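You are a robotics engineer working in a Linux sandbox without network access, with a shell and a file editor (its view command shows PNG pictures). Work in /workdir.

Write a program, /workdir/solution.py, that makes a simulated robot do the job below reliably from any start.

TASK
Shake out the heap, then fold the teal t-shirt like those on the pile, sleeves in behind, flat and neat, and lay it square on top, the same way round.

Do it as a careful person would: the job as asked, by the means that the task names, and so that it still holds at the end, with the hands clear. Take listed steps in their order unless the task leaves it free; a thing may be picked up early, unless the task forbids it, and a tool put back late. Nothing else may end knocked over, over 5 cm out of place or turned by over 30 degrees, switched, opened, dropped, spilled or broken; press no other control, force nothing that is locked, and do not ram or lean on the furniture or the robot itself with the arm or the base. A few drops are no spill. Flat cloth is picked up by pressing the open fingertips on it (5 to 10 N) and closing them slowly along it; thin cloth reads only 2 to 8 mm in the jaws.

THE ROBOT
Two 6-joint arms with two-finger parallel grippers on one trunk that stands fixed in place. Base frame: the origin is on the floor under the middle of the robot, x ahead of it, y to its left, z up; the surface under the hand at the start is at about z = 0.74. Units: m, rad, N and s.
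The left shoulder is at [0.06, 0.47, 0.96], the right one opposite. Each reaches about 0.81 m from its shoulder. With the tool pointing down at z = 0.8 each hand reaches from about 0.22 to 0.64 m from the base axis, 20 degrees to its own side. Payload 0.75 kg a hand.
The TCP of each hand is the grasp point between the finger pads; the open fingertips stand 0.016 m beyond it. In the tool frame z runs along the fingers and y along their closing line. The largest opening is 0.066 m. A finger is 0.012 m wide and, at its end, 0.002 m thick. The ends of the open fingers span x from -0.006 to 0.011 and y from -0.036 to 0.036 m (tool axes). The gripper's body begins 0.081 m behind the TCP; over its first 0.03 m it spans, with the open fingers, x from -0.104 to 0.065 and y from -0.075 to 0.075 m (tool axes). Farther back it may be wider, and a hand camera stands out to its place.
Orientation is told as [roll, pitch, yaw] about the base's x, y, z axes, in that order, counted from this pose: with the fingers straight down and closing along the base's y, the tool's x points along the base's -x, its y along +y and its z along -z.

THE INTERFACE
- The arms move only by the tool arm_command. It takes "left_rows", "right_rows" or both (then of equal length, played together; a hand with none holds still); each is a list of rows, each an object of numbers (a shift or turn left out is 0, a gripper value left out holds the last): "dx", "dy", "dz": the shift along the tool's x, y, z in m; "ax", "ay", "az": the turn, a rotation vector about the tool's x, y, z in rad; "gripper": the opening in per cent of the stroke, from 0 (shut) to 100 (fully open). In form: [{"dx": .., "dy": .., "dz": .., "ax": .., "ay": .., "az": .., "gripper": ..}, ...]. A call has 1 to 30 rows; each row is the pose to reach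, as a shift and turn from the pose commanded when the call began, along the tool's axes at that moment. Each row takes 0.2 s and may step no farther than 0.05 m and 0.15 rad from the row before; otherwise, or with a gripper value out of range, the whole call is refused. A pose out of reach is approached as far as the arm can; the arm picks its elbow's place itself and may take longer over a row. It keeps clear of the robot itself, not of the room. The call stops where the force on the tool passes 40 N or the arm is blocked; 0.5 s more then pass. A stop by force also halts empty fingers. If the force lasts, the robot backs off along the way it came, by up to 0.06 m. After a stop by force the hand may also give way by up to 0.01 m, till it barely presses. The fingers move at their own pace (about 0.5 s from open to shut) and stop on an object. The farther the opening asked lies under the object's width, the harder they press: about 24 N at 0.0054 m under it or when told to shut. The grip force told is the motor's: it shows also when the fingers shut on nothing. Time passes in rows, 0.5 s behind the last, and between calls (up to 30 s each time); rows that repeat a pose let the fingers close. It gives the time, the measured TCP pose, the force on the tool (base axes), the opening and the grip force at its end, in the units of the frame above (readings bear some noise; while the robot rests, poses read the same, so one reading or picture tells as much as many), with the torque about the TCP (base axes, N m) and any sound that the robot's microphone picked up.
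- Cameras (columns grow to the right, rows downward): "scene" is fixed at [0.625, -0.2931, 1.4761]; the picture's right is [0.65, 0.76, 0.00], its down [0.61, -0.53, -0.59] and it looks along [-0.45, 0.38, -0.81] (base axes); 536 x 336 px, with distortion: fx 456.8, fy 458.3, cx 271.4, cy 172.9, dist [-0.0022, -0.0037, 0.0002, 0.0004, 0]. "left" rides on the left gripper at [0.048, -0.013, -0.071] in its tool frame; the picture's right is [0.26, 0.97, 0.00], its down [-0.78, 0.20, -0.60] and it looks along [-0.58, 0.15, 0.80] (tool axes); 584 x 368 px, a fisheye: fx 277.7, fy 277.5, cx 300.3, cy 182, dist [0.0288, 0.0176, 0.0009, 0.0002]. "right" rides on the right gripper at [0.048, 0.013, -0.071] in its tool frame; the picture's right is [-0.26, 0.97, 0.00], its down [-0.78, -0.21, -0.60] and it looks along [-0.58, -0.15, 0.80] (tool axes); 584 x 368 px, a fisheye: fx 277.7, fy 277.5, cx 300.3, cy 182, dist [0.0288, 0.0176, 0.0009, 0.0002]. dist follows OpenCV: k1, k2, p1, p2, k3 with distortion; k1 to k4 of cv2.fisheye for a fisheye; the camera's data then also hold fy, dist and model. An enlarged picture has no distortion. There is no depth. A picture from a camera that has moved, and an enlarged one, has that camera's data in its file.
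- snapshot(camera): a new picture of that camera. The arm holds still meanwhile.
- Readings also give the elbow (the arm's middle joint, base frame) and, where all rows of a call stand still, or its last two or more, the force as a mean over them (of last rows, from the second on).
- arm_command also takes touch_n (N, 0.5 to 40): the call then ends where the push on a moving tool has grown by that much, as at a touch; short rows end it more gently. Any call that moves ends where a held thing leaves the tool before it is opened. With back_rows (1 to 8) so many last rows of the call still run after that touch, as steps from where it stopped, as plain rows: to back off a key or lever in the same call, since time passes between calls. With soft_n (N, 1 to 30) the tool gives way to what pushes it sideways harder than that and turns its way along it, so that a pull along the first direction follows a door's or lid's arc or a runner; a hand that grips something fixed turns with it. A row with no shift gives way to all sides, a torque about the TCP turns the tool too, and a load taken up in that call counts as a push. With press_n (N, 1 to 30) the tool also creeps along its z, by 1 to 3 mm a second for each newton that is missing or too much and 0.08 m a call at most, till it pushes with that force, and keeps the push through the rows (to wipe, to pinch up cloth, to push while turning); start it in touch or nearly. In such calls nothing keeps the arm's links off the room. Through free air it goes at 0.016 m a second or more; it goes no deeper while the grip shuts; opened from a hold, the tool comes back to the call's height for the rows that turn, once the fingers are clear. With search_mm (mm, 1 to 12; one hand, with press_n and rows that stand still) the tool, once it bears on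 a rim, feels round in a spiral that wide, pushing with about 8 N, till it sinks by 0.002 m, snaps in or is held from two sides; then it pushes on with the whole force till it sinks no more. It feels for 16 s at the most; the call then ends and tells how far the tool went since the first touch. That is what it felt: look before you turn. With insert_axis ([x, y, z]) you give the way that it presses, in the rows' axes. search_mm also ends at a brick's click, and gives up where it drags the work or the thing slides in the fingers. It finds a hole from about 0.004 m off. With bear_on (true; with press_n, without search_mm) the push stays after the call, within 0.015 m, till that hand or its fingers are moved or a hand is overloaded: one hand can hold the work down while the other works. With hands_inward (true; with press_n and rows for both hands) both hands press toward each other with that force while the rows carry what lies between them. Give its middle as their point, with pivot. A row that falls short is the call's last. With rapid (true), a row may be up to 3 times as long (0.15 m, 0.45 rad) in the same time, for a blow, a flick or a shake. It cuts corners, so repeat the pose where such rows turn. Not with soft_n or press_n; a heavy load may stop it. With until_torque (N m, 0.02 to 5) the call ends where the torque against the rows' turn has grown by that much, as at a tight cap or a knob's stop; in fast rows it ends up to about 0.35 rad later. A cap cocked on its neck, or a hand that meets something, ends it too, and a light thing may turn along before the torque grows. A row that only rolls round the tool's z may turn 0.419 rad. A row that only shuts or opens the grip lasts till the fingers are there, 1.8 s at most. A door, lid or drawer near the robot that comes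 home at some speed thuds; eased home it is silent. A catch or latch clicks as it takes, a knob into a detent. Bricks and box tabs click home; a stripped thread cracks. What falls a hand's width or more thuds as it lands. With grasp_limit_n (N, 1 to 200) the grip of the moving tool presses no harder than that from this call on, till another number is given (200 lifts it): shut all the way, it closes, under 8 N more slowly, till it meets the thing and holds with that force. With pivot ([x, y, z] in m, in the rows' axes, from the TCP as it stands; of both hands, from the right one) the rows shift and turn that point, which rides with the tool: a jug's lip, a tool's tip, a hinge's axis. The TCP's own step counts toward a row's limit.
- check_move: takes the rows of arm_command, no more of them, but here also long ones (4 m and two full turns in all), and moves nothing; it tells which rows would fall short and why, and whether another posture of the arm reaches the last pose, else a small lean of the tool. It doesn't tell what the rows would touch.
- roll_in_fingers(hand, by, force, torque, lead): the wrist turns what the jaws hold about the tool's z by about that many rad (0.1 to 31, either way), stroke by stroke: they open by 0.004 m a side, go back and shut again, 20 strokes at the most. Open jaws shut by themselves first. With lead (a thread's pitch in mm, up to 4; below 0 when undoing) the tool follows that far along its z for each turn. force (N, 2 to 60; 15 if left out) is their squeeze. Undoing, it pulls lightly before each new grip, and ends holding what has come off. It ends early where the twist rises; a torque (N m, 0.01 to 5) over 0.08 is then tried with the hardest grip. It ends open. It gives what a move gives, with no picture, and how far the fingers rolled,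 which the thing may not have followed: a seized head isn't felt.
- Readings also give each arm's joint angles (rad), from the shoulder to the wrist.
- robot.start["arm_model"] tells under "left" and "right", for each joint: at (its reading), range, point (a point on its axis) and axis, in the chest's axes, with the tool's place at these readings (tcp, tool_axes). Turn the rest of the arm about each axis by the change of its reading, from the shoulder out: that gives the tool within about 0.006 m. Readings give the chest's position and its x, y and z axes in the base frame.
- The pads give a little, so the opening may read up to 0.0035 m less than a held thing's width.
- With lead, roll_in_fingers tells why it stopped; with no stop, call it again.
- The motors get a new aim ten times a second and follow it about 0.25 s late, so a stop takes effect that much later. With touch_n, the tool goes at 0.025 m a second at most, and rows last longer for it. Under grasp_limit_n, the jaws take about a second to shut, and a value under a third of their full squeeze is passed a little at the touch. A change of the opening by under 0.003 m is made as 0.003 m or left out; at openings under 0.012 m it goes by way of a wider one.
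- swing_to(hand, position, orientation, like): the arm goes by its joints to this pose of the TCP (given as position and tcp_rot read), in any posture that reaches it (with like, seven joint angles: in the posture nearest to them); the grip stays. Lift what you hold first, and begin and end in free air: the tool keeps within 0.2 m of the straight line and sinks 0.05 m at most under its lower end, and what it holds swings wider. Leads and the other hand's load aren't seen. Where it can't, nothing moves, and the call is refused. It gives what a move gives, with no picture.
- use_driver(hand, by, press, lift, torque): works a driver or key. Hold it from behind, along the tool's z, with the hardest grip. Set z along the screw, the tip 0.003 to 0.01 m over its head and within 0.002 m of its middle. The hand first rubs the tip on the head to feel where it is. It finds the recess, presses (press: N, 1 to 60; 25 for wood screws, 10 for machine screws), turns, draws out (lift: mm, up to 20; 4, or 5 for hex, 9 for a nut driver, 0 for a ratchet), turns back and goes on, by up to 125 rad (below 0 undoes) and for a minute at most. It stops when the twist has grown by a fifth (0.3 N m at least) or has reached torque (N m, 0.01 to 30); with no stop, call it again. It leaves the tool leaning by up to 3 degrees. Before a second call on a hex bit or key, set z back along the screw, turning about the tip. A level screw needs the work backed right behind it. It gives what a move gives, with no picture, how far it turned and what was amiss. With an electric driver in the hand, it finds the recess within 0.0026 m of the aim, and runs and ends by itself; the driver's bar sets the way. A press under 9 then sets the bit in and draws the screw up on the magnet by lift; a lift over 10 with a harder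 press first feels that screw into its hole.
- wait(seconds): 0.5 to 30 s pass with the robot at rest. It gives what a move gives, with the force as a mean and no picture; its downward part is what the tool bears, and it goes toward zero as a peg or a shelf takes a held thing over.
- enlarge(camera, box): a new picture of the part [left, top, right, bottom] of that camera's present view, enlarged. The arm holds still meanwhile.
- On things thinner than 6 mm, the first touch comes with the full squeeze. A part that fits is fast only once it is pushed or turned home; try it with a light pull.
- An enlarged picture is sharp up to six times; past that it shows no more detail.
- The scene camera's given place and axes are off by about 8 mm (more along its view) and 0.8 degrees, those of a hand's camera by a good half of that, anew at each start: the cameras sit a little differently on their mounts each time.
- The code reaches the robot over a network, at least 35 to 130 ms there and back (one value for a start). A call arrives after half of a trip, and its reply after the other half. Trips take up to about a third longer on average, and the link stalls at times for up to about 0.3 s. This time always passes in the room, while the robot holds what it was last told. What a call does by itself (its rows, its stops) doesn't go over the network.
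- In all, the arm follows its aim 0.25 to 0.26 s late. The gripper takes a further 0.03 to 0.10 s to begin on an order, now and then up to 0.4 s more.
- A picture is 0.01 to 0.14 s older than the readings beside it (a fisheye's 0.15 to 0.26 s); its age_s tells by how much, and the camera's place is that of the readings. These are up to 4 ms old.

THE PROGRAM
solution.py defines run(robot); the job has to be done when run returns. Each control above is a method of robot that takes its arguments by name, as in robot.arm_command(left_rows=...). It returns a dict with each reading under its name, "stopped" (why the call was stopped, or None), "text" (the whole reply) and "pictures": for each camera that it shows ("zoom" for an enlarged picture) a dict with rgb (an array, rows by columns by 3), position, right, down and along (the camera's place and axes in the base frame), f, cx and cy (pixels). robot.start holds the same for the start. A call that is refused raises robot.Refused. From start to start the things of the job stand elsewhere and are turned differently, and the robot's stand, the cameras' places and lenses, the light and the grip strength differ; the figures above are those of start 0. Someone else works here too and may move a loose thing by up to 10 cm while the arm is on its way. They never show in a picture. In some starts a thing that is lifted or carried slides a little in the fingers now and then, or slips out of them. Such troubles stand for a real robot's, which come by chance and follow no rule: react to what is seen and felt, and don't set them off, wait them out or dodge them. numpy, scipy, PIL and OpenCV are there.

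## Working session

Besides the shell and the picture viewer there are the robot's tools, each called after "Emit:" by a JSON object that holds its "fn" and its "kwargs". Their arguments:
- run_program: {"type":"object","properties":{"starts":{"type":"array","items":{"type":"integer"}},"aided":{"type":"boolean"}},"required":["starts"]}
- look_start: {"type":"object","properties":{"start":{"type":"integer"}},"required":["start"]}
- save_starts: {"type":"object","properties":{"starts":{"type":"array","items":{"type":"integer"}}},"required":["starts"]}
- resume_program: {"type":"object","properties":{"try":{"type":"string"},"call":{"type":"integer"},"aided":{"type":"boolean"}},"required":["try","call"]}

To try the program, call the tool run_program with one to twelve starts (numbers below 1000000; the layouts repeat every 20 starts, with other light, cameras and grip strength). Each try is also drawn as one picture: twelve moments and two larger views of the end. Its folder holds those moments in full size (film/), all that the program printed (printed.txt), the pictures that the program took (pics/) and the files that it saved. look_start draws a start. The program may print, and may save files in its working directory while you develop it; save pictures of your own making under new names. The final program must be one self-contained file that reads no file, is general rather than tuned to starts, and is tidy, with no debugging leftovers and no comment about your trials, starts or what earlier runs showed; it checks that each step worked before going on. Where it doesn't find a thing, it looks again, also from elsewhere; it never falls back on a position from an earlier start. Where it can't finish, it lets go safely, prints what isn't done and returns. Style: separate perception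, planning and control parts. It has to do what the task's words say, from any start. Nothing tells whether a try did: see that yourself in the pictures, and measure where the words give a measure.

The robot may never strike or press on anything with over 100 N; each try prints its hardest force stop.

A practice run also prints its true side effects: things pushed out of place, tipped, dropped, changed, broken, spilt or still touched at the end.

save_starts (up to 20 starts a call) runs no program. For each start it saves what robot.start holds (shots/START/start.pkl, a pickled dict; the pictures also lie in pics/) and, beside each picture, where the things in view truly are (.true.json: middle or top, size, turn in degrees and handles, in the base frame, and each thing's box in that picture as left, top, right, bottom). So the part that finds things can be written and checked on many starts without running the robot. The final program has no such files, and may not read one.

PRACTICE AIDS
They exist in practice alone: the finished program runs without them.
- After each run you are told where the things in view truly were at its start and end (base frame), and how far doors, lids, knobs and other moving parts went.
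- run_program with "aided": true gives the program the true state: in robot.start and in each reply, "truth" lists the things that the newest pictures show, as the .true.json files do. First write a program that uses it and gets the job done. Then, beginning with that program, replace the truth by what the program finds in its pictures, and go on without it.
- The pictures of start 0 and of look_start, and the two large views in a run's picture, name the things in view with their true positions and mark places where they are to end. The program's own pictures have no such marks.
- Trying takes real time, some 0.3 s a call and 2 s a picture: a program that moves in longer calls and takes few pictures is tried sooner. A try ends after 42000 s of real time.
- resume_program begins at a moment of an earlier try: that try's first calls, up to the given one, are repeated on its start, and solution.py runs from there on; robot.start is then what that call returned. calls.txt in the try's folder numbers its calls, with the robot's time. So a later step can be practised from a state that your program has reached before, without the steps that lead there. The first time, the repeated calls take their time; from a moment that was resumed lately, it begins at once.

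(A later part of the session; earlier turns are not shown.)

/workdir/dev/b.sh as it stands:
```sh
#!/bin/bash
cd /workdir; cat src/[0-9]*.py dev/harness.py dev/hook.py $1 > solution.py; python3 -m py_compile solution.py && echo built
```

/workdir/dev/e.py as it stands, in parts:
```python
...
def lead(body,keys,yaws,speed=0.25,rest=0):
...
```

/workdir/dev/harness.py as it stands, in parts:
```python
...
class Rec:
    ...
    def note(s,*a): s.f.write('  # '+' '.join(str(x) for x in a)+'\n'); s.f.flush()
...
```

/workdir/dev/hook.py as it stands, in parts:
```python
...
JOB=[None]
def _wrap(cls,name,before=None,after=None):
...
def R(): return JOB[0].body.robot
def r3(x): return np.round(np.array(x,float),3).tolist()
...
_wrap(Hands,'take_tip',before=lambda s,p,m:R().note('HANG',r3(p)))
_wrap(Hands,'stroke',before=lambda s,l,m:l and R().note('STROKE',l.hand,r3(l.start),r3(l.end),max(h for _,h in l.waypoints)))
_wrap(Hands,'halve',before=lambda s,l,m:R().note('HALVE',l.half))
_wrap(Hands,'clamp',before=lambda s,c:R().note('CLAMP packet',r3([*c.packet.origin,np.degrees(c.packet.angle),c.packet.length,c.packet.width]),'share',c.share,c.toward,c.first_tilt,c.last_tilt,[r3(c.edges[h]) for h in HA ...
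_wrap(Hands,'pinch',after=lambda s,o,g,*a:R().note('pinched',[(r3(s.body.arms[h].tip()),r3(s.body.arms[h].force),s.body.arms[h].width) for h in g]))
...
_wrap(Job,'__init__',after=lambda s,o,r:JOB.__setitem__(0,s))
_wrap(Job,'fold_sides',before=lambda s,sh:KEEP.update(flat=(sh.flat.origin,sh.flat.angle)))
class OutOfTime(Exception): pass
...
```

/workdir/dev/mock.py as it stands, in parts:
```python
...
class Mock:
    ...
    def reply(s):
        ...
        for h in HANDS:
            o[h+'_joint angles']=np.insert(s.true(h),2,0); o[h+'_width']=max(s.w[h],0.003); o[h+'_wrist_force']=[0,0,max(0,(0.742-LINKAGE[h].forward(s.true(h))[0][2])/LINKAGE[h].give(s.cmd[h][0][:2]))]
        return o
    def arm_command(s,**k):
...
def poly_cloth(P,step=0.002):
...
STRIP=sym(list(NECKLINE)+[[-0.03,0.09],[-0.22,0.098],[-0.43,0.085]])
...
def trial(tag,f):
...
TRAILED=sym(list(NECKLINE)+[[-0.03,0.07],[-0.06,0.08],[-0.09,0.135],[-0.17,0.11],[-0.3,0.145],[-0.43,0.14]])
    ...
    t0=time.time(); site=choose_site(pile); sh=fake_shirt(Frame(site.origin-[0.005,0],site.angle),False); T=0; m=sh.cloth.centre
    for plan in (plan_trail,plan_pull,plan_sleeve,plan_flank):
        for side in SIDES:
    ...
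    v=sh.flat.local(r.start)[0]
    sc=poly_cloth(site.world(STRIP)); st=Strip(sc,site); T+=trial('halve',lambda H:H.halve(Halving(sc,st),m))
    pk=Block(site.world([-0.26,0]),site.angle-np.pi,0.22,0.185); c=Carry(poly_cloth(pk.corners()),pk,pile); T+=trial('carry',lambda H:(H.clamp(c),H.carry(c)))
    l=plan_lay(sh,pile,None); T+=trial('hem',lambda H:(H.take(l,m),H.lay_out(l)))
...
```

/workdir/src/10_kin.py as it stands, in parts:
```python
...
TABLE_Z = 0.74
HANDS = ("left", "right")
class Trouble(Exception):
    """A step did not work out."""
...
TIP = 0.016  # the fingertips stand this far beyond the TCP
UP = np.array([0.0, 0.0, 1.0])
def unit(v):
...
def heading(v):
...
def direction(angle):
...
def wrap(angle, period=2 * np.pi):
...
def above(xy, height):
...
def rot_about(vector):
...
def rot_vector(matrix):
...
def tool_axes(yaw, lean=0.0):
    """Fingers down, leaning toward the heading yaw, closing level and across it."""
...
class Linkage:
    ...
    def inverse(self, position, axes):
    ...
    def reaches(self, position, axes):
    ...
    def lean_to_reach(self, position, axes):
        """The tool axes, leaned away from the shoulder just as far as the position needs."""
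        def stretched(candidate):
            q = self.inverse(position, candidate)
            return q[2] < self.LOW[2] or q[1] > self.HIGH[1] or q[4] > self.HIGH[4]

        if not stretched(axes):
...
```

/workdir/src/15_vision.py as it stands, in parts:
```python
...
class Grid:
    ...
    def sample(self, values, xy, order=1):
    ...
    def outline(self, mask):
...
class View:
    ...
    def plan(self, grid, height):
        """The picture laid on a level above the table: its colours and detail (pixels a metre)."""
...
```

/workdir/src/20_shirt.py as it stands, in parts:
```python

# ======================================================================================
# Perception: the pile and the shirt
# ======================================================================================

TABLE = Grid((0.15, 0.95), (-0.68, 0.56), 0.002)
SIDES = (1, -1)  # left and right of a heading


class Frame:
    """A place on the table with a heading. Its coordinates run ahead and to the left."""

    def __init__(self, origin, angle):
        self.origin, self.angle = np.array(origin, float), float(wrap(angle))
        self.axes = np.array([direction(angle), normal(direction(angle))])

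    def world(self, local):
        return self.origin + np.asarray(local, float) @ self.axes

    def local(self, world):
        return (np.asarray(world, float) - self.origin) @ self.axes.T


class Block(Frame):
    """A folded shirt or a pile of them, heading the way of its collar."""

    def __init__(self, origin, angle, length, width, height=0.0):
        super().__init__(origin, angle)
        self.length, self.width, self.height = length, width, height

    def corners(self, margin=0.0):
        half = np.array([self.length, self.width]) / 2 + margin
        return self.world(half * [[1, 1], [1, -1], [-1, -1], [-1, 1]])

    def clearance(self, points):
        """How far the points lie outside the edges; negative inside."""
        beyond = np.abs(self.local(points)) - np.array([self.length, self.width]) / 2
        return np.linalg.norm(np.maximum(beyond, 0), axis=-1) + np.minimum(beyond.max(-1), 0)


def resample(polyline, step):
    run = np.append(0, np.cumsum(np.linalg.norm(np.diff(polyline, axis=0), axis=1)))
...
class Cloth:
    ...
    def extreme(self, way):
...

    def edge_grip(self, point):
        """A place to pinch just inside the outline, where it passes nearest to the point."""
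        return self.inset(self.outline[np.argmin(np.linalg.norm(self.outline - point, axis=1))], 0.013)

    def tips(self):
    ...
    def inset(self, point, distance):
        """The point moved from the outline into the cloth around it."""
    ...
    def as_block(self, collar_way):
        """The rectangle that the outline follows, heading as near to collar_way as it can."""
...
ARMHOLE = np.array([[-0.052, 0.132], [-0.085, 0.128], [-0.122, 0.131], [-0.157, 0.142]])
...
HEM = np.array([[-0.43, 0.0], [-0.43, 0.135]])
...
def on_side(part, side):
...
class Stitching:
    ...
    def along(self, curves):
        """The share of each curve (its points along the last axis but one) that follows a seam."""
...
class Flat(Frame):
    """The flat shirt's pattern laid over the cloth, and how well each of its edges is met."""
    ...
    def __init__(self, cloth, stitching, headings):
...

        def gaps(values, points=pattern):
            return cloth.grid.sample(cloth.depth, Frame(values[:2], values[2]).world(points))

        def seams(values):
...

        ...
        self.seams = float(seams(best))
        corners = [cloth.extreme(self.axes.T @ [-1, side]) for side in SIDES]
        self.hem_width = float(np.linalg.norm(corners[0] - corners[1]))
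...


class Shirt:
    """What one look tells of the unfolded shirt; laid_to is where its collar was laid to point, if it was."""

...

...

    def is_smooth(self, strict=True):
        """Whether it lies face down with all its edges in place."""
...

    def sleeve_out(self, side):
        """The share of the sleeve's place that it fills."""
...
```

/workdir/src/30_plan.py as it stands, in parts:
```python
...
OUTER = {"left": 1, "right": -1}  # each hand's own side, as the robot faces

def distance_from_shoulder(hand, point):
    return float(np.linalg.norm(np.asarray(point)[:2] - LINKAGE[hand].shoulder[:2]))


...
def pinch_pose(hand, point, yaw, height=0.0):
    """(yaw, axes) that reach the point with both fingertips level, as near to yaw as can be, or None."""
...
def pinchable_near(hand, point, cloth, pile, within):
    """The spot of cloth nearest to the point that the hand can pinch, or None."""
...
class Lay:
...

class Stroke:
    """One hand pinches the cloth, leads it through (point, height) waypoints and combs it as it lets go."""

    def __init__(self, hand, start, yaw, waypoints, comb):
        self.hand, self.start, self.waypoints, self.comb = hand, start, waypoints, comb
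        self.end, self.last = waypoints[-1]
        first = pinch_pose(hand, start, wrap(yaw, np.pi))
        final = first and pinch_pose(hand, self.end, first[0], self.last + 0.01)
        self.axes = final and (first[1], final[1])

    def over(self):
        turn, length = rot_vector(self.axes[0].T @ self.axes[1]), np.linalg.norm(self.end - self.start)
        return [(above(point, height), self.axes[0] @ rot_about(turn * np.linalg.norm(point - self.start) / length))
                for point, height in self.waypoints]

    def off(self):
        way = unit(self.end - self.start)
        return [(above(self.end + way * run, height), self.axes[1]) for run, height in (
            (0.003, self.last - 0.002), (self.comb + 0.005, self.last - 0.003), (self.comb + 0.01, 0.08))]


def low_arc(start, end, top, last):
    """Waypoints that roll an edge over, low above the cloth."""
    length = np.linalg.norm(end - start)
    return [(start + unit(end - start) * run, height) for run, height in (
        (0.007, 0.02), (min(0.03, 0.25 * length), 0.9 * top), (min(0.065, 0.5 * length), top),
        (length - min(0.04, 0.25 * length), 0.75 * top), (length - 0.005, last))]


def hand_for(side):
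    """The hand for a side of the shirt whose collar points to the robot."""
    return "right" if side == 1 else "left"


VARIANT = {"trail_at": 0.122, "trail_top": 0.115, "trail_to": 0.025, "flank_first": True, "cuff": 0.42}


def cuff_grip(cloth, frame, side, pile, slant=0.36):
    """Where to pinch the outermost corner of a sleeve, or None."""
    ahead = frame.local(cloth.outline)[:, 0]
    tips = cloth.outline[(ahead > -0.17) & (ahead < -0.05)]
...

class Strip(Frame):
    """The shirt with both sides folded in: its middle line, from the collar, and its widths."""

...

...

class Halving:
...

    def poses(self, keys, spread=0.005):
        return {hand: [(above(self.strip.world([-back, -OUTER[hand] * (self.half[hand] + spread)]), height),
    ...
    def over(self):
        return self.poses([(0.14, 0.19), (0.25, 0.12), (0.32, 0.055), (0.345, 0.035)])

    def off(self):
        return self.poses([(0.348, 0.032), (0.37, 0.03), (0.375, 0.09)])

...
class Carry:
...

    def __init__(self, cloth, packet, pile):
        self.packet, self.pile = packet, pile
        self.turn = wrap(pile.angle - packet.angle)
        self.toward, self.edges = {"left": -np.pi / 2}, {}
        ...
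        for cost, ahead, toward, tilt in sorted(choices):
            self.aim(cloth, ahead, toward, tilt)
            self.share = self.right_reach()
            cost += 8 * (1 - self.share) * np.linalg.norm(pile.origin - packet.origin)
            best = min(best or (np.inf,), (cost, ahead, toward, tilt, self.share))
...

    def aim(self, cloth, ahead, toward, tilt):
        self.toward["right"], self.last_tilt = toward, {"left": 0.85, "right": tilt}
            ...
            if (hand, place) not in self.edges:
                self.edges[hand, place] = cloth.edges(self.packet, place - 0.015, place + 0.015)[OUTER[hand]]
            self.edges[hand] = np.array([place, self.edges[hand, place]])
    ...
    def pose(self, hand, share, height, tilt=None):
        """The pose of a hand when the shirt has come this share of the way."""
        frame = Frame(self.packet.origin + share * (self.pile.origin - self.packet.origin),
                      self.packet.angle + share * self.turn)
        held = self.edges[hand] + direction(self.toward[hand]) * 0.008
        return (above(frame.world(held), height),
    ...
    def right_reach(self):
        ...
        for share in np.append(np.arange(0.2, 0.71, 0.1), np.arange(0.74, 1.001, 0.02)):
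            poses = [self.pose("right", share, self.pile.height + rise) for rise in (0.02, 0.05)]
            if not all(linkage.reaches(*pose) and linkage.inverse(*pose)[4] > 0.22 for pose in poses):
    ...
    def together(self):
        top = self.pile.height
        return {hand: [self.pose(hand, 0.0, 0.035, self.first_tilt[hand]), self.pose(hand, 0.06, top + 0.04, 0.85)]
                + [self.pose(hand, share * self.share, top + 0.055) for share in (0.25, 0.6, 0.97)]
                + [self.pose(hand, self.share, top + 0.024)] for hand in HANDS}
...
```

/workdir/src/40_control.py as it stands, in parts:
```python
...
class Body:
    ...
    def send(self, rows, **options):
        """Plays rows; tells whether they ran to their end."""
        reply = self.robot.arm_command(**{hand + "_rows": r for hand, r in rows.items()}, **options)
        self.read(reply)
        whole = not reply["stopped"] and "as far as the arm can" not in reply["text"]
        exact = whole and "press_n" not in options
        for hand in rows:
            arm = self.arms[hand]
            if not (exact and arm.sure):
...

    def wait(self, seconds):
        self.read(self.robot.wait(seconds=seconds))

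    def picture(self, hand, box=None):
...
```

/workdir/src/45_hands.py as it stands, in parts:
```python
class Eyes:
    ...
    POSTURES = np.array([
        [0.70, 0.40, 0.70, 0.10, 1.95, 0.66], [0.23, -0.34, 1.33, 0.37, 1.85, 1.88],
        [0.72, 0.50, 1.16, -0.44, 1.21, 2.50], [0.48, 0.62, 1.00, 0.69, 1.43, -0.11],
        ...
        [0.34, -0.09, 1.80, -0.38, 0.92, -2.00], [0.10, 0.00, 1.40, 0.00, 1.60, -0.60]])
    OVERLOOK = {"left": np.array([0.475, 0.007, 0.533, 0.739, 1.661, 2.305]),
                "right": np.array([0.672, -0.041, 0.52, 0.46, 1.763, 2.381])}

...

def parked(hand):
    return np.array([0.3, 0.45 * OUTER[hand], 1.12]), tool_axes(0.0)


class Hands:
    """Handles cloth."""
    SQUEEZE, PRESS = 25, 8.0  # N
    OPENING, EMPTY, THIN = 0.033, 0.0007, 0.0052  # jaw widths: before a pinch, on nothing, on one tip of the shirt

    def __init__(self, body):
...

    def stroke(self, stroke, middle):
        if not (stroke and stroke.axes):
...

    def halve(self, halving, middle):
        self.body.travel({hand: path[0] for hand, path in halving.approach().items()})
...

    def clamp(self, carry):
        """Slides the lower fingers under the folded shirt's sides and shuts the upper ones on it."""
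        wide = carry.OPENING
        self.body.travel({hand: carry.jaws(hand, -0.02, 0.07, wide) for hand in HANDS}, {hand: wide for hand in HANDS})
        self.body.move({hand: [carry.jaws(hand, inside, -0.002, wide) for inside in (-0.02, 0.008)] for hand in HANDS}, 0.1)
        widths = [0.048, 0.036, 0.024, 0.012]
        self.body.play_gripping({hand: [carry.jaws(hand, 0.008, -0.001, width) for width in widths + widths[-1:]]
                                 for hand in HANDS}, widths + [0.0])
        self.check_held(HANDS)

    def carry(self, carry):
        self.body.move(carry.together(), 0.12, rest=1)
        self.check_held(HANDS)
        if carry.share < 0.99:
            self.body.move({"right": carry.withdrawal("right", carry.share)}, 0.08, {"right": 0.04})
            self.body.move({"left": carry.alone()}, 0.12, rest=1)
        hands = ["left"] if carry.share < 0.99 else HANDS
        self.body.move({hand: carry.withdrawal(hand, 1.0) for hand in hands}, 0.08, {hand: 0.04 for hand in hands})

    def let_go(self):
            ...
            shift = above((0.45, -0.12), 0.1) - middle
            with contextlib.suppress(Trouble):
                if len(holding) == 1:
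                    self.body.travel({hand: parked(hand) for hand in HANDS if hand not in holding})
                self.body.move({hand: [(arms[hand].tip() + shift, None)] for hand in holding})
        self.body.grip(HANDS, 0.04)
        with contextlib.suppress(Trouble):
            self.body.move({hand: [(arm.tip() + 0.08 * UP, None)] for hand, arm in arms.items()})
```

View /workdir/m.png

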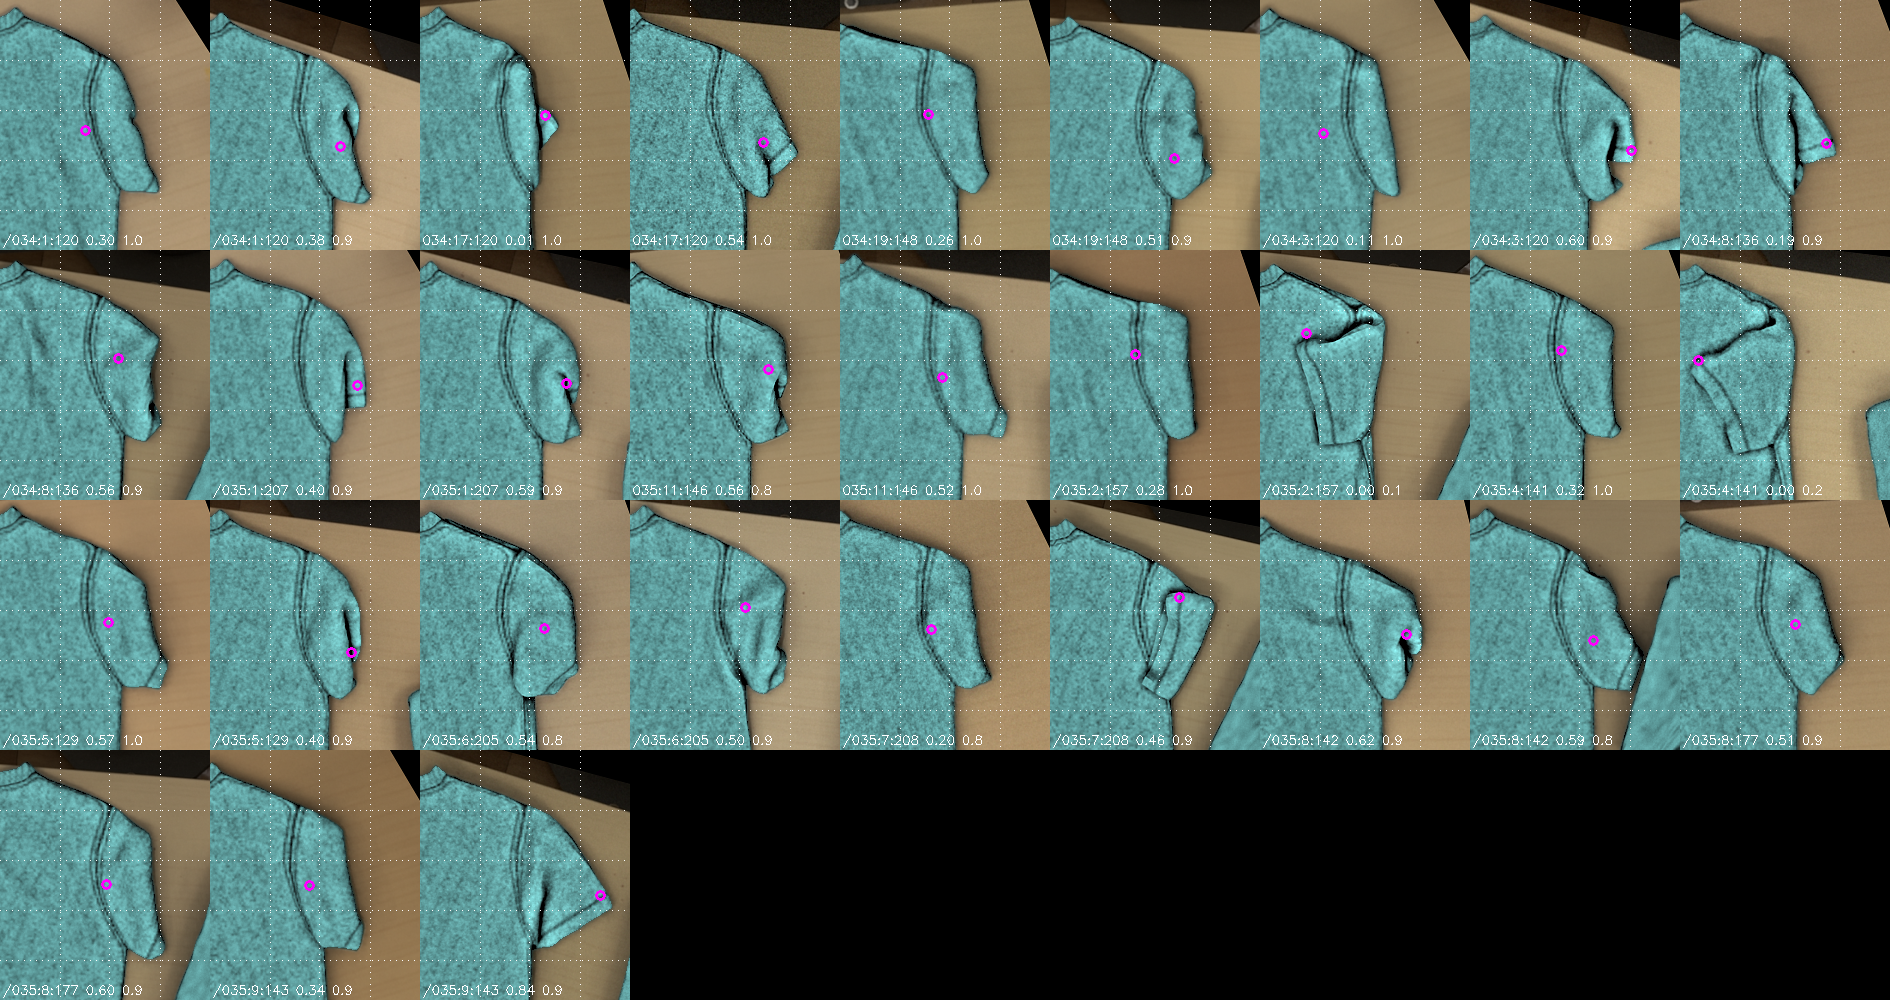

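```bash
cd /workdir && python3 - <<'EOF'
import re
def sub(path,old,new,count=1):
    s=open(path).read(); assert s.count(old)>=1,(path,old[:60]); open(path,'w').write(s.replace(old,new,count))
K,S,P,C,H,J=['src/'+n for n in ('10_kin.py','20_shirt.py','30_plan.py','40_control.py','45_hands.py','50_job.py')]
sub(K,'''        def stretched(candidate):
            q = self.inverse(position, candidate)
            return q[2] < self.LOW[2] or q[1] > self.HIGH[1] or q[4] > self.HIGH[4]
''','''        least_bend = self.LOW[2] + np.interp(position[2] - TABLE_Z, [0.1, 0.3], [0.0, 0.35])

        def stretched(candidate):
            q = self.inverse(position, candidate)
            return q[2] < least_bend or q[1] > self.HIGH[1] or q[4] > self.HIGH[4]
''')
sub(H,'''    OVERLOOK = {"left": np.array([0.475, 0.007, 0.533, 0.739, 1.661, 2.305]),
                "right": np.array([0.672, -0.041, 0.52, 0.46, 1.763, 2.381])}''',
'''    OVERLOOK = {"left": np.array([0.475, -0.158, 0.866, 0.736, 1.536, 2.192]),
                "right": np.array([0.672, -0.209, 0.859, 0.451, 1.609, 2.305])}''')
sub(H,"[0.70, 0.40, 0.70, 0.10, 1.95, 0.66]","[0.70, 0.32, 0.86, 0.10, 1.87, 0.66]")
sub(H,'''def parked(hand):
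    return np.array([0.3, 0.45 * OUTER[hand], 1.12]), tool_axes(0.0)


''','')
sub(P,'''def distance_from_shoulder(hand, point):''','''def parked(hand):
    return np.array([0.3, 0.45 * OUTER[hand], 1.12]), tool_axes(0.0)


def distance_from_shoulder(hand, point):''')
sub(C,'''        reply = self.robot.arm_command(**{hand + "_rows": r for hand, r in rows.items()}, **options)
        self.read(reply)
''','''        try:
            reply = self.robot.arm_command(**{hand + "_rows": r for hand, r in rows.items()}, **options)
        except self.robot.Refused as refusal:
            raise Trouble("a move was refused") from refusal
        self.read(reply)
''')
sub(C,'''    def wait(self, seconds):
        self.read(self.robot.wait(seconds=seconds))
''','''    def bend_elbows(self):
        """Swings back an arm whose elbow has passed through the straight."""
        for hand, arm in self.arms.items():
            if arm.joints[2] < 0.35:
                tip, axes = parked(hand)
                with contextlib.suppress(self.robot.Refused):
                    self.read(self.robot.swing_to(
                        hand=hand, position=(tip + TIP * UP).tolist(), orientation=[0.0, 0.0, 0.0],
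                        like=np.insert(arm.linkage.inverse(tip, axes), 2, 0.0).tolist()))
                arm.sure = False
                arm.guess_command()
''')
# perception
sub(S,'''    def edge_grip(self, point):
        """A place to pinch just inside the outline, where it passes nearest to the point."""
        return self.inset(self.outline[np.argmin(np.linalg.norm(self.outline - point, axis=1))], 0.013)
''','''    def edge_grip(self, point, inside=0.013, onward=0.0):
        """A place to pinch just inside the outline, so far on from where it passes nearest to the point."""
        index = np.argmin(np.linalg.norm(self.outline - point, axis=1)) + round(onward / self.STEP)
        return self.inset(self.outline[index % len(self.outline)], inside)

    def fit(self, pattern, start):
        """The frame near the start in which the pattern follows the outline best."""
        values = least_squares(lambda v: self.gaps(Frame(v[:2], v[2]), pattern), [*start.origin, start.angle],
                               loss="cauchy", f_scale=0.008, x_scale=[1, 1, 5], max_nfev=25).x
        return Frame(values[:2], values[2])

    def gaps(self, frame, points):
        return self.grid.sample(self.depth, frame.world(points))
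''')
s=open(S).read()
a=s.index("        def gaps(values, points=pattern):"); b=s.index("        corners = [cloth.extreme(")
s=s[:a]+'''        def seams(frame):
            return np.mean([max(stitching.along(frame.world(resample(on_side(ARMHOLE, side), 0.004) + [0, shift]))
                                for shift in (-0.016, -0.008, 0, 0.008, 0.016)) for side in SIDES])

        fits = [cloth.fit(pattern, Frame(cloth.centre + 0.21 * direction(angle), angle)) for angle in headings]
        best = max(fits, key=lambda f: np.mean(1 / (1 + (cloth.gaps(f, pattern) / 0.01) ** 2)) + 0.3 * seams(f))
        super().__init__(best.origin, best.angle)
        self.met = {name: float(np.mean(np.abs(cloth.gaps(best, points)) < 0.015)) for name, points in parts.items()}
        self.seams = float(seams(best))
'''+s[b:]
s=s.replace('''class Shirt:
''','''def follow_side(cloth, frame, side):
    """The flat shirt's frame as its unfolded side now shows it."""
    return cloth.fit(np.vstack([resample(on_side(part, side), 0.01) for part in Flat.PARTS.values()]), frame)


def follow_collar(cloth, frame):
    """The flat shirt's frame, turned about the hem to where the peaks of the collar now lie."""
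    ahead, left = frame.local(cloth.outline).T
    middle = np.mean([cloth.outline[np.argmax(np.where(np.abs(left - 0.052 * side) < 0.022, ahead, -1))]
                      for side in SIDES], 0)
    if np.linalg.norm(middle - frame.origin) > 0.025:
        return frame
    return Frame(middle, heading(middle - frame.world(HEM[0])))


class Shirt:
''')
a=s.index("    def is_smooth(self, strict=True):"); b=s.index("    def sleeve_out(self, side):")
s=s[:a]+'''    def is_smooth(self, edges=0.85, shoulders=0.7):
        """Whether it lies face down with its collar out, its edges in place and no sleeve on its back."""
        met, yoke = self.flat.met, self.yoke
        flipped = any(self.sleeve_out(side) < 0.03 and yoke.terms["armhole", side] < 0.4 for side in SIDES)
        return (self.shows_hem and not self.face_up and self.flat.hem_width > 0.245 and not flipped
                and self.shows_yoke and np.linalg.norm(yoke.origin - self.flat.origin) < 0.035
                and min(met["sides"], met["hem"]) > edges and met["shoulders"] > shoulders)

'''+s[b:]
s+='''

class Packet(Block):
    """The folded shirt as it shows from above."""

    def __init__(self, cloth, collar_way):
        block = cloth.as_block(collar_way)
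        super().__init__(block.origin, block.angle, block.length, block.width)
        self.cloth = cloth
        self.fill = cloth.area / (self.length * self.width)
        self.sticks_out = float(self.clearance(cloth.outline).max())
        self.print_offset = abs(self.local(cloth.printed.mean(0))[1]) if cloth.print_area > 0.001 else np.inf

    def overhang(self, pile):
        """How far its edges lie from those of the pile, at the most."""
        return float(np.abs(pile.local(self.corners()) - pile.local(pile.corners())).max())
'''
open(S,'w').write(s)

s=open(P).read()
a=s.index("class Stroke:"); b=s.index("class Strip(Frame):")
s=s[:a]+'''class Stroke:
    """One hand pinches the cloth, leads it through (point, height) waypoints and combs it as it lets go."""

    def __init__(self, hand, start, frame, waypoints, comb=0.0):
        self.hand, self.start, self.waypoints, self.comb = hand, start, waypoints, comb
        self.end, self.last = waypoints[-1]
        first = pinch_pose(hand, start, wrap(frame.angle, np.pi))
        final = first and pinch_pose(hand, self.end, first[0], self.last + 0.01)
        if final is None:
            raise Trouble("a side of the shirt is out of reach")
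        self.axes = first[1], final[1]

    def over(self):
        turn, length = rot_vector(self.axes[0].T @ self.axes[1]), np.linalg.norm(self.end - self.start) + 1e-6
        return [(above(point, height), self.axes[0] @ rot_about(turn * min(1, np.linalg.norm(point - self.start) / length)))
                for point, height in self.waypoints]

    def off(self):
        way = unit(self.end - self.start)
        return [(above(self.end + way * run, height), self.axes[1]) for run, height in (
            (0.003, self.last - 0.002), (self.comb + 0.005, self.last - 0.003), (self.comb + 0.01, 0.08))]


def low_arc(start, end, top, last):
    """Waypoints that roll an edge over, low above the cloth."""
    length = np.linalg.norm(end - start)
    return [(start + unit(end - start) * run, height) for run, height in (
        (0.007, 0.02), (min(0.03, 0.25 * length), 0.8 * top), (min(0.065, 0.5 * length), top),
        (length - min(0.035, 0.25 * length), 0.85 * top), (length - 0.005, last))]


def hand_for(side):
    """The hand for a side of the shirt whose collar points to the robot."""
    return "right" if side == 1 else "left"


VARIANT = {"trail_at": 0.145, "trail_top": 0.1, "trail_to": 0.055, "flank_at": -0.385, "cuff": 0.0, "depth": 0.02}


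def side_grip(cloth, side, point, pile):
    spot = pinchable_near(hand_for(side), point, cloth, pile, 0.03)
    if spot is None:
        raise Trouble("a side of the shirt is out of reach")
    return spot


def cuff_corner(cloth, frame, side):
    """The outermost corner of a sleeve."""
    local = frame.local(cloth.outline)
    return cloth.outline[np.argmax(np.where(np.abs(local[:, 0] + 0.11) < 0.065, local @ [0.36, side], -1))]


def plan_trail(cloth, frame, side, pile):
    """Lifts a shoulder till its sleeve hangs free and brings it down inward: the sleeve trails out straight."""
    at, top, to = VARIANT["trail_at"], VARIANT["trail_top"], VARIANT["trail_to"]
    start = side_grip(cloth, side, cloth.edge_grip(frame.world([-0.05, at * side]), 0.01), pile)
    path = [(-0.065, at - 0.012, 0.03), (-0.09, at - 0.012, top), (-0.078, 0.35 * at + 0.65 * to, 0.55 * top), (-0.065, to, 0.025)]
    return Stroke(hand_for(side), start, frame,
                  [(frame.world([ahead, left * side]), height) for ahead, left, height in path])


def plan_pull(cloth, frame, side, pile):
    """Draws a trailed sleeve out to its place by the cuff."""
    start = side_grip(cloth, side, cloth.edge_grip(cuff_corner(cloth, frame, side), 0.008), pile)
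    end = frame.world([-0.11, 0.223 * side])
    return Stroke(hand_for(side), start, frame, [(start + share * (end - start), height) for share, height in (
        (0.1, 0.02), (0.4, 0.035), (0.8, 0.03), (1.0, 0.015))])


def plan_flank(cloth, frame, side, pile):
    """Rolls the lower flank of one side onto the back, as near to the hem as the hand reaches."""
    for ahead in np.arange(VARIANT["flank_at"], -0.3, 0.005):
        edges = cloth.edges(frame, ahead - 0.005, ahead + 0.005)
        middle, left = (edges[1] + edges[-1]) / 2, edges[side] - 0.008 * side
        start, end = frame.world([ahead, left]), frame.world([ahead, 2 * middle + side * (pile.width + 0.01) - left])
        if distance_from_shoulder(hand_for(side), end) < 0.716:
            with contextlib.suppress(Trouble):
                return Stroke(hand_for(side), start, frame, low_arc(start, end, 0.04, 0.015), 0.006)
    raise Trouble("a side of the shirt is out of reach")


def plan_sleeve(cloth, frame, side, pile):
    """Rolls the shoulder and sleeve of one side onto the back."""
    start = side_grip(cloth, side, cloth.edge_grip(cuff_corner(cloth, frame, side), 0.011, VARIANT["cuff"] * side), pile)
    ahead, left = frame.local(start)
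    end = frame.world([ahead + 0.015, side * (pile.width + 0.032) - left])
    return Stroke(hand_for(side), start, frame, low_arc(start, end, 0.06, 0.025), 0.022)


'''+s[b:]
s=s.replace("def poses(self, keys, spread=0.005):","def poses(self, keys, spread=0.01):")
s=s.replace("(0.32, 0.055), (0.345, 0.035)]","(0.323, 0.055), (0.349, 0.035)]").replace("[(0.348, 0.032), (0.37, 0.03), (0.375, 0.09)]","[(0.352, 0.032), (0.374, 0.03), (0.379, 0.09)]")
s=s.replace('''    def __init__(self, cloth, packet, pile):
        self.packet, self.pile = packet, pile
''','''    def __init__(self, packet, pile):
        self.packet, self.pile, self.depth = packet, pile, VARIANT["depth"]
        self.shift = pile.world([0.005, 0]) - packet.origin
''').replace("self.aim(cloth, ","self.aim(").replace("def aim(self, cloth, ","def aim(self, ").replace("= cloth.edges(self.packet, place","= self.packet.cloth.edges(self.packet, place")
s=s.replace("np.linalg.norm(pile.origin - packet.origin)","np.linalg.norm(self.shift)")
s=s.replace('''        frame = Frame(self.packet.origin + share * (self.pile.origin - self.packet.origin),
                      self.packet.angle + share * self.turn)
        held = self.edges[hand] + direction(self.toward[hand]) * 0.008''','''        frame = Frame(self.packet.origin + share * self.shift, self.packet.angle + share * self.turn)
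        held = self.edges[hand] + direction(self.toward[hand]) * (self.depth - 0.003)''')
s=s.replace("self.pose(hand, 0.06, top + 0.04, 0.85)]","self.pose(hand, 0.04, top + 0.05, 0.85)]").replace("self.pose(hand, share * self.share, top + 0.055)","self.pose(hand, share * self.share, top + 0.065)").replace("for rise in (0.02, 0.05)]","for rise in (0.02, 0.06)]")
open(P,'w').write(s)

s=open(H).read()
a=s.index("    def stroke(self, stroke, middle):"); b=s.index("    def halve(self")
s=s[:a]+'''    def lead(self, strokes, middle):
        self.pinch({stroke.hand: (stroke.start, stroke.axes[0]) for stroke in strokes}, middle)
        self.body.move({stroke.hand: stroke.over() for stroke in strokes}, 0.15, rest=1)
        self.check_held([stroke.hand for stroke in strokes])

    def pull(self, strokes, middle):
        self.lead(strokes, middle)
        self.set_down({stroke.hand: (stroke.end, stroke.axes[1]) for stroke in strokes})

    def roll(self, stroke, middle):
        hand = stroke.hand
        self.lead([stroke], middle)
        self.body.move({hand: stroke.off()}, 0.08, {hand: 0.025})
        self.body.travel({hand: (above((0.4, 0.3 * OUTER[hand]), 0.21), tool_axes(0.0))})

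'''+s[b:]
a=s.index("    def clamp(self, carry):"); b=s.index("    def carry(self, carry):")
s=s[:a]+'''    def clamp(self, carry):
        """Slides the lower fingers under the folded shirt's sides and shuts the upper ones on all its layers."""
        def work_jaws(widths):
            self.body.play_gripping({hand: [carry.jaws(hand, carry.depth, -0.001, max(width, 0.012)) for width in widths]
                                     for hand in HANDS}, widths)

        wide = carry.OPENING
        self.body.travel({hand: carry.jaws(hand, -0.02, 0.07, wide) for hand in HANDS}, {hand: wide for hand in HANDS})
        self.body.move({hand: [carry.jaws(hand, inside, -0.002, wide) for inside in (-0.02, carry.depth)] for hand in HANDS}, 0.1)
        work_jaws([0.048, 0.036, 0.024, 0.012, 0.0])
        if min(arm.width for arm in self.body.arms.values()) < self.LAYERS:
            work_jaws([0.012, 0.024, 0.036, 0.048, wide])
            carry.depth += 0.008
            self.body.move({hand: [carry.jaws(hand, carry.depth, -0.002, wide)] for hand in HANDS}, 0.1)
            work_jaws([0.048, 0.036, 0.024, 0.012, 0.0])
        self.check_held(HANDS)

'''+s[b:]
s=s.replace('''    OPENING, EMPTY, THIN = 0.033, 0.0007, 0.0052  # jaw widths: before a pinch, on nothing, on one tip of the shirt
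''','''    OPENING = 0.033  # before a pinch
    EMPTY, THIN, LAYERS = 0.0007, 0.0052, 0.004  # jaw widths: on nothing, at most on one tip, at least on a folded side
''')
s=s.replace('''        self.body.grip(HANDS, 0.04)
        with contextlib.suppress(Trouble):
''','''        with contextlib.suppress(Trouble):
            self.body.grip(HANDS, 0.04)
            self.body.bend_elbows()
''')
open(H,'w').write(s)

open(J,'w').write('''

# ======================================================================================
# The job
# ======================================================================================

class Job:
    def __init__(self, robot):
        self.body = Body(robot)
        self.eyes, self.hands = Eyes(self.body), Hands(self.body)
        self.forget()

    def forget(self):
        self.held = []  # where the hands last let the shirt go
        self.hangs = 0  # how often in a row it hung from one hand
        self.lays = []  # the holds of the two-handed lays tried since then
        self.last = None  # the lay that left the shirt as it lies
        self.pulls = 0  # how often its sleeves were drawn out since that lay

    def hang(self, cloth):
        points, hangs = plan_hang(cloth, self.held, self.eyes.pile), self.hangs
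        self.forget()
        if not points:
            raise Trouble("the shirt is out of reach")
        self.hands.take_tip(points, cloth.centre)
        self.held, self.hangs = [self.hands.hang_out()], hangs + 1

    def lay(self, lay, cloth):
        self.lays.append(lay.hold)
        self.hands.take(lay, cloth.centre)
        self.held, self.hangs, self.last, self.pulls = [], 0, None, 0
        self.hands.lay_out(lay)
        self.held, self.last = lay.left_at(), lay

    def open_further(self, shirt):
        """One more lay or shake, as the way the shirt lies allows."""
        lay = None
        if (self.hangs or self.lays) and len(self.lays) < 12:
            lay = plan_lay(shirt, self.eyes.pile, self.last)
            if lay is None and self.hangs >= 2 and len(self.held) == 1:
                lay = plan_diagonal(shirt.cloth, self.held[0], self.eyes.pile)
        if lay and all(lay.grips.values()):
            self.lay(lay, shirt.cloth)
        else:
            self.hang(shirt.cloth)

    def draw_out_sleeves(self, shirt, sides):
        """Frees the sleeves that lie tucked under, then draws both cuffs apart."""
        self.pulls += 1
        cloth = shirt.cloth
        for side in sides:
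            self.hands.roll(plan_trail(cloth, follow_side(cloth, shirt.flat, side), side, self.eyes.pile), cloth.centre)
            cloth = self.eyes.look(0.006)[1]
        self.hands.pull([plan_pull(cloth, shirt.flat, side, self.eyes.pile) for side in SIDES], cloth.centre)

    def lies_smooth(self, shirt):
        if not (self.last and self.last.hold == "hem"):
            return False
        return shirt.is_smooth(0.85 if self.lays.count("hem") < 3 and not self.pulls else 0.7, 0.5 if self.pulls else 0.7)

    def spread(self):
        """Shakes the shirt out and lays it face down, collar to the robot, sleeves out; gives the look at it."""
        for _ in range(40):
            try:
                shirt = Shirt(*self.eyes.look(), self.last and self.last.collar)
                tucked = [side for side in SIDES if shirt.sleeve_out(side) < (0.8 if self.pulls < 2 else 0.6)]
                if not self.lies_smooth(shirt) or (tucked and self.pulls >= 3):
                    self.open_further(shirt)
                elif tucked:
                    self.draw_out_sleeves(shirt, tucked)
                else:
                    return shirt
            except Trouble:
                self.hands.let_go()
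        raise Trouble("the shirt does not lie flat")

    def fold_sides(self, shirt):
        """Folds the flanks and then the sleeves onto the back; gives the strip that this leaves."""
        cloth, frame = shirt.cloth, shirt.flat
        for side in SIDES:
            self.hands.roll(plan_flank(cloth, frame, side, self.eyes.pile), cloth.centre)
        for side in SIDES:
            cloth = self.eyes.look(0.008)[1]
            if side == SIDES[0]:
                frame = follow_collar(cloth, frame)
            self.hands.roll(plan_sleeve(cloth, frame, side, self.eyes.pile), cloth.centre)
        cloth = self.eyes.look(0.008)[1]
        return cloth, Strip(cloth, frame)

    def fold_in_half(self, cloth, strip):
        self.hands.halve(Halving(cloth, strip), cloth.centre)
        return Packet(self.eyes.look(0.02)[1], -strip.axes[0])

    def stack(self, packet):
        pile = self.eyes.pile
        carry = Carry(packet, pile)
        self.hands.clamp(carry)
        self.hands.carry(carry)
        views = self.eyes.overlook()
        return Packet(self.eyes.close_up(views, pile.corners(0.04), pile.height + 0.022)[1], pile.axes[0])

    def do(self):
        self.eyes.calibrate()
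        self.stack(self.fold_in_half(*self.fold_sides(self.spread())))


def run(robot):
    job = Job(robot)
    try:
        job.do()
    except Trouble as trouble:
        job.hands.let_go()
        print(f"Not done: {trouble}.")
''')
s=open('dev/hook.py').read()
s=s.replace("_wrap(Hands,'stroke',before=lambda s,l,m:l and R().note('STROKE',l.hand,r3(l.start),r3(l.end),max(h for _,h in l.waypoints)))",
"_wrap(Hands,'lead',before=lambda s,L,m:R().note('STROKE',*[(l.hand,r3(l.start),r3(l.end),max(h for _,h in l.waypoints)) for l in L]))\n_wrap(Packet,'__init__',after=lambda s,o,*a:JOB[0] and R().note('PACKET',r3([*s.origin,np.degrees(s.angle),s.length,s.width]),'fill',r3(s.fill),'out',r3(s.sticks_out),'print',r3(s.print_offset),'overhang',r3(s.overhang(JOB[0].eyes.pile))))")
s=s.replace("c.share,c.toward,c.first_tilt,c.last_tilt,","r3(c.share),r3([c.toward['right'],c.first_tilt['left'],c.last_tilt['right']]),")
s=s.replace("_wrap(Job,'fold_sides'","_wrap(Hands,'clamp',after=lambda s,o,c:R().note('clamped',c.depth,[a.width for a in s.body.arms.values()]))\n_wrap(Job,'fold_sides'")
open('dev/hook.py','w').write(s)
s=open('dev/mock.py').read()
a=s.index("    for plan in (plan_trail"); b=s.index("    sc=poly_cloth(site.world(STRIP))")
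s=s[:a]+'''    for plan in (plan_trail,plan_sleeve,plan_flank):
        for side in SIDES:
            r=plan(sh.cloth,sh.flat,side,pile); T+=trial(plan.__name__,lambda H:H.roll(r,m))
    v=sh.flat.local(r.start)[0]
    T+=trial('pull',lambda H:H.pull([plan_pull(poly_cloth(sh.flat.world(TRAILED)),sh.flat,side,pile) for side in SIDES],m))
    T+=trial('hang',lambda H:(H.take_tip([np.array([0.47,-0.16])],m),H.hang_out()))
'''+s[b:]
s=s.replace("c=Carry(poly_cloth(pk.corners()),pk,pile)","pk.cloth=poly_cloth(pk.corners()); c=Carry(pk,pile)").replace("s.w[h],0.003)","s.w[h],0.005)")
open('dev/mock.py','w').write(s)
EOF
python3 dev/mock.py
```

```text
0 [0.407 0.291] 15 site [ 0.244 -0.1  ] 10 room 0.033 flank -0.385 hem left -0.0 [-0.045 -0.094] 1.05 1.0 0.78 153 2.0
1 [0.45  0.252] 8 site [ 0.247 -0.12 ] 14 room 0.037 flank -0.385 hem left -0.0 [-0.015 -0.093] 1.05 1.0 0.66 153 2.0
2 [0.475 0.264] -17 site [ 0.24  -0.065] 6 room 0.038 flank -0.385 hem left -0.0 [-0.045 -0.093] 1.5 1.0 0.66 151 2.0
3 [0.47  0.241] 25 site [ 0.248 -0.125] 15 room 0.037 flank -0.385 hem left -0.0 [-0.06  -0.094] 0.9 0.9 0.66 152 1.9
4 [0.428 0.276] 19 site [ 0.246 -0.11 ] 13 room 0.034 flank -0.385 hem left -0.0 [-0.06  -0.093] 1.05 0.9 0.78 153 1.9
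5 [0.471 0.277] -4 site [ 0.24  -0.065] 6 room 0.032 flank -0.385 hem left 0.006 [-0.06  -0.093] 1.35 1.0 0.66 155 1.9
6 [0.465 0.288] -3 site [ 0.24 -0.06] 6 room 0.033 flank -0.385 hem left 0.013 [-0.06  -0.093] 1.35 1.0 0.66 155 1.9
7 [0.418 0.252] -11 site [ 0.244 -0.1  ] 10 room 0.033 flank -0.385 hem left -0.0 [-0.015 -0.093] 1.5 0.8 0.66 153 2.0
8 [0.433 0.272] -14 site [ 0.24  -0.065] 6 room 0.029 flank -0.385 hem left -0.0 [-0.015 -0.093] 1.5 1.0 0.66 151 1.9
9 [0.388 0.261] 5 site [ 0.246 -0.115] 13 room 0.027 flank -0.385 hem left -0.0 [-0.015 -0.093] 1.5 0.9 0.66 152 2.0
10 [0.45  0.281] 31 site [ 0.246 -0.1  ] 13 room 0.036 flank -0.385 hem left 0.033 [-0.06  -0.093] 0.9 1.0 0.66 155 1.8
11 [0.412 0.29 ] 13 site [ 0.244 -0.095] 10 room 0.03 flank -0.385 hem left -0.0 [-0.045 -0.094] 1.05 1.0 0.78 153 1.9
12 [0.442 0.287] -4 site [ 0.24  -0.065] 6 room 0.03 flank -0.385 hem left -0.0 [-0.06  -0.093] 1.35 1.0 0.66 151 1.9
13 [0.425 0.279] -15 site [ 0.24 -0.06] 6 room 0.031 flank -0.385 hem left -0.0 [-0.015 -0.093] 1.5 1.0 0.66 151 1.9
14 [0.407 0.251] 8 site [ 0.248 -0.13 ] 15 room 0.03 flank -0.385 hem left -0.0 [-0.015 -0.093] 1.35 0.9 0.66 153 2.0
15 [0.469 0.253] -16 site [ 0.244 -0.1  ] 10 room 0.037 flank -0.385 hem left -0.0 [-0.015 -0.093] 1.5 1.0 0.66 153 2.0
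16 [0.422 0.276] -22 site [ 0.239 -0.055] 5 room 0.031 flank -0.385 hem left -0.0 [-0.015 -0.093] 1.65 0.9 0.66 151 1.9
17 [0.473 0.298] -9 site [ 0.237 -0.035] 2 room 0.03 flank -0.385 hem left 0.032 [-0.045 -0.093] 1.35 1.0 0.66 154 1.8
18 [0.45  0.282] 25 site [ 0.244 -0.095] 10 room 0.035 flank -0.385 hem left 0.013 [-0.06  -0.094] 0.9 1.0 0.66 156 1.8
19 [0.471 0.303] 0 site [ 0.238 -0.045] 3 room 0.033 flank -0.385 hem left 0.04 [-0.045 -0.093] 1.2 1.0 0.78 155 1.8
```

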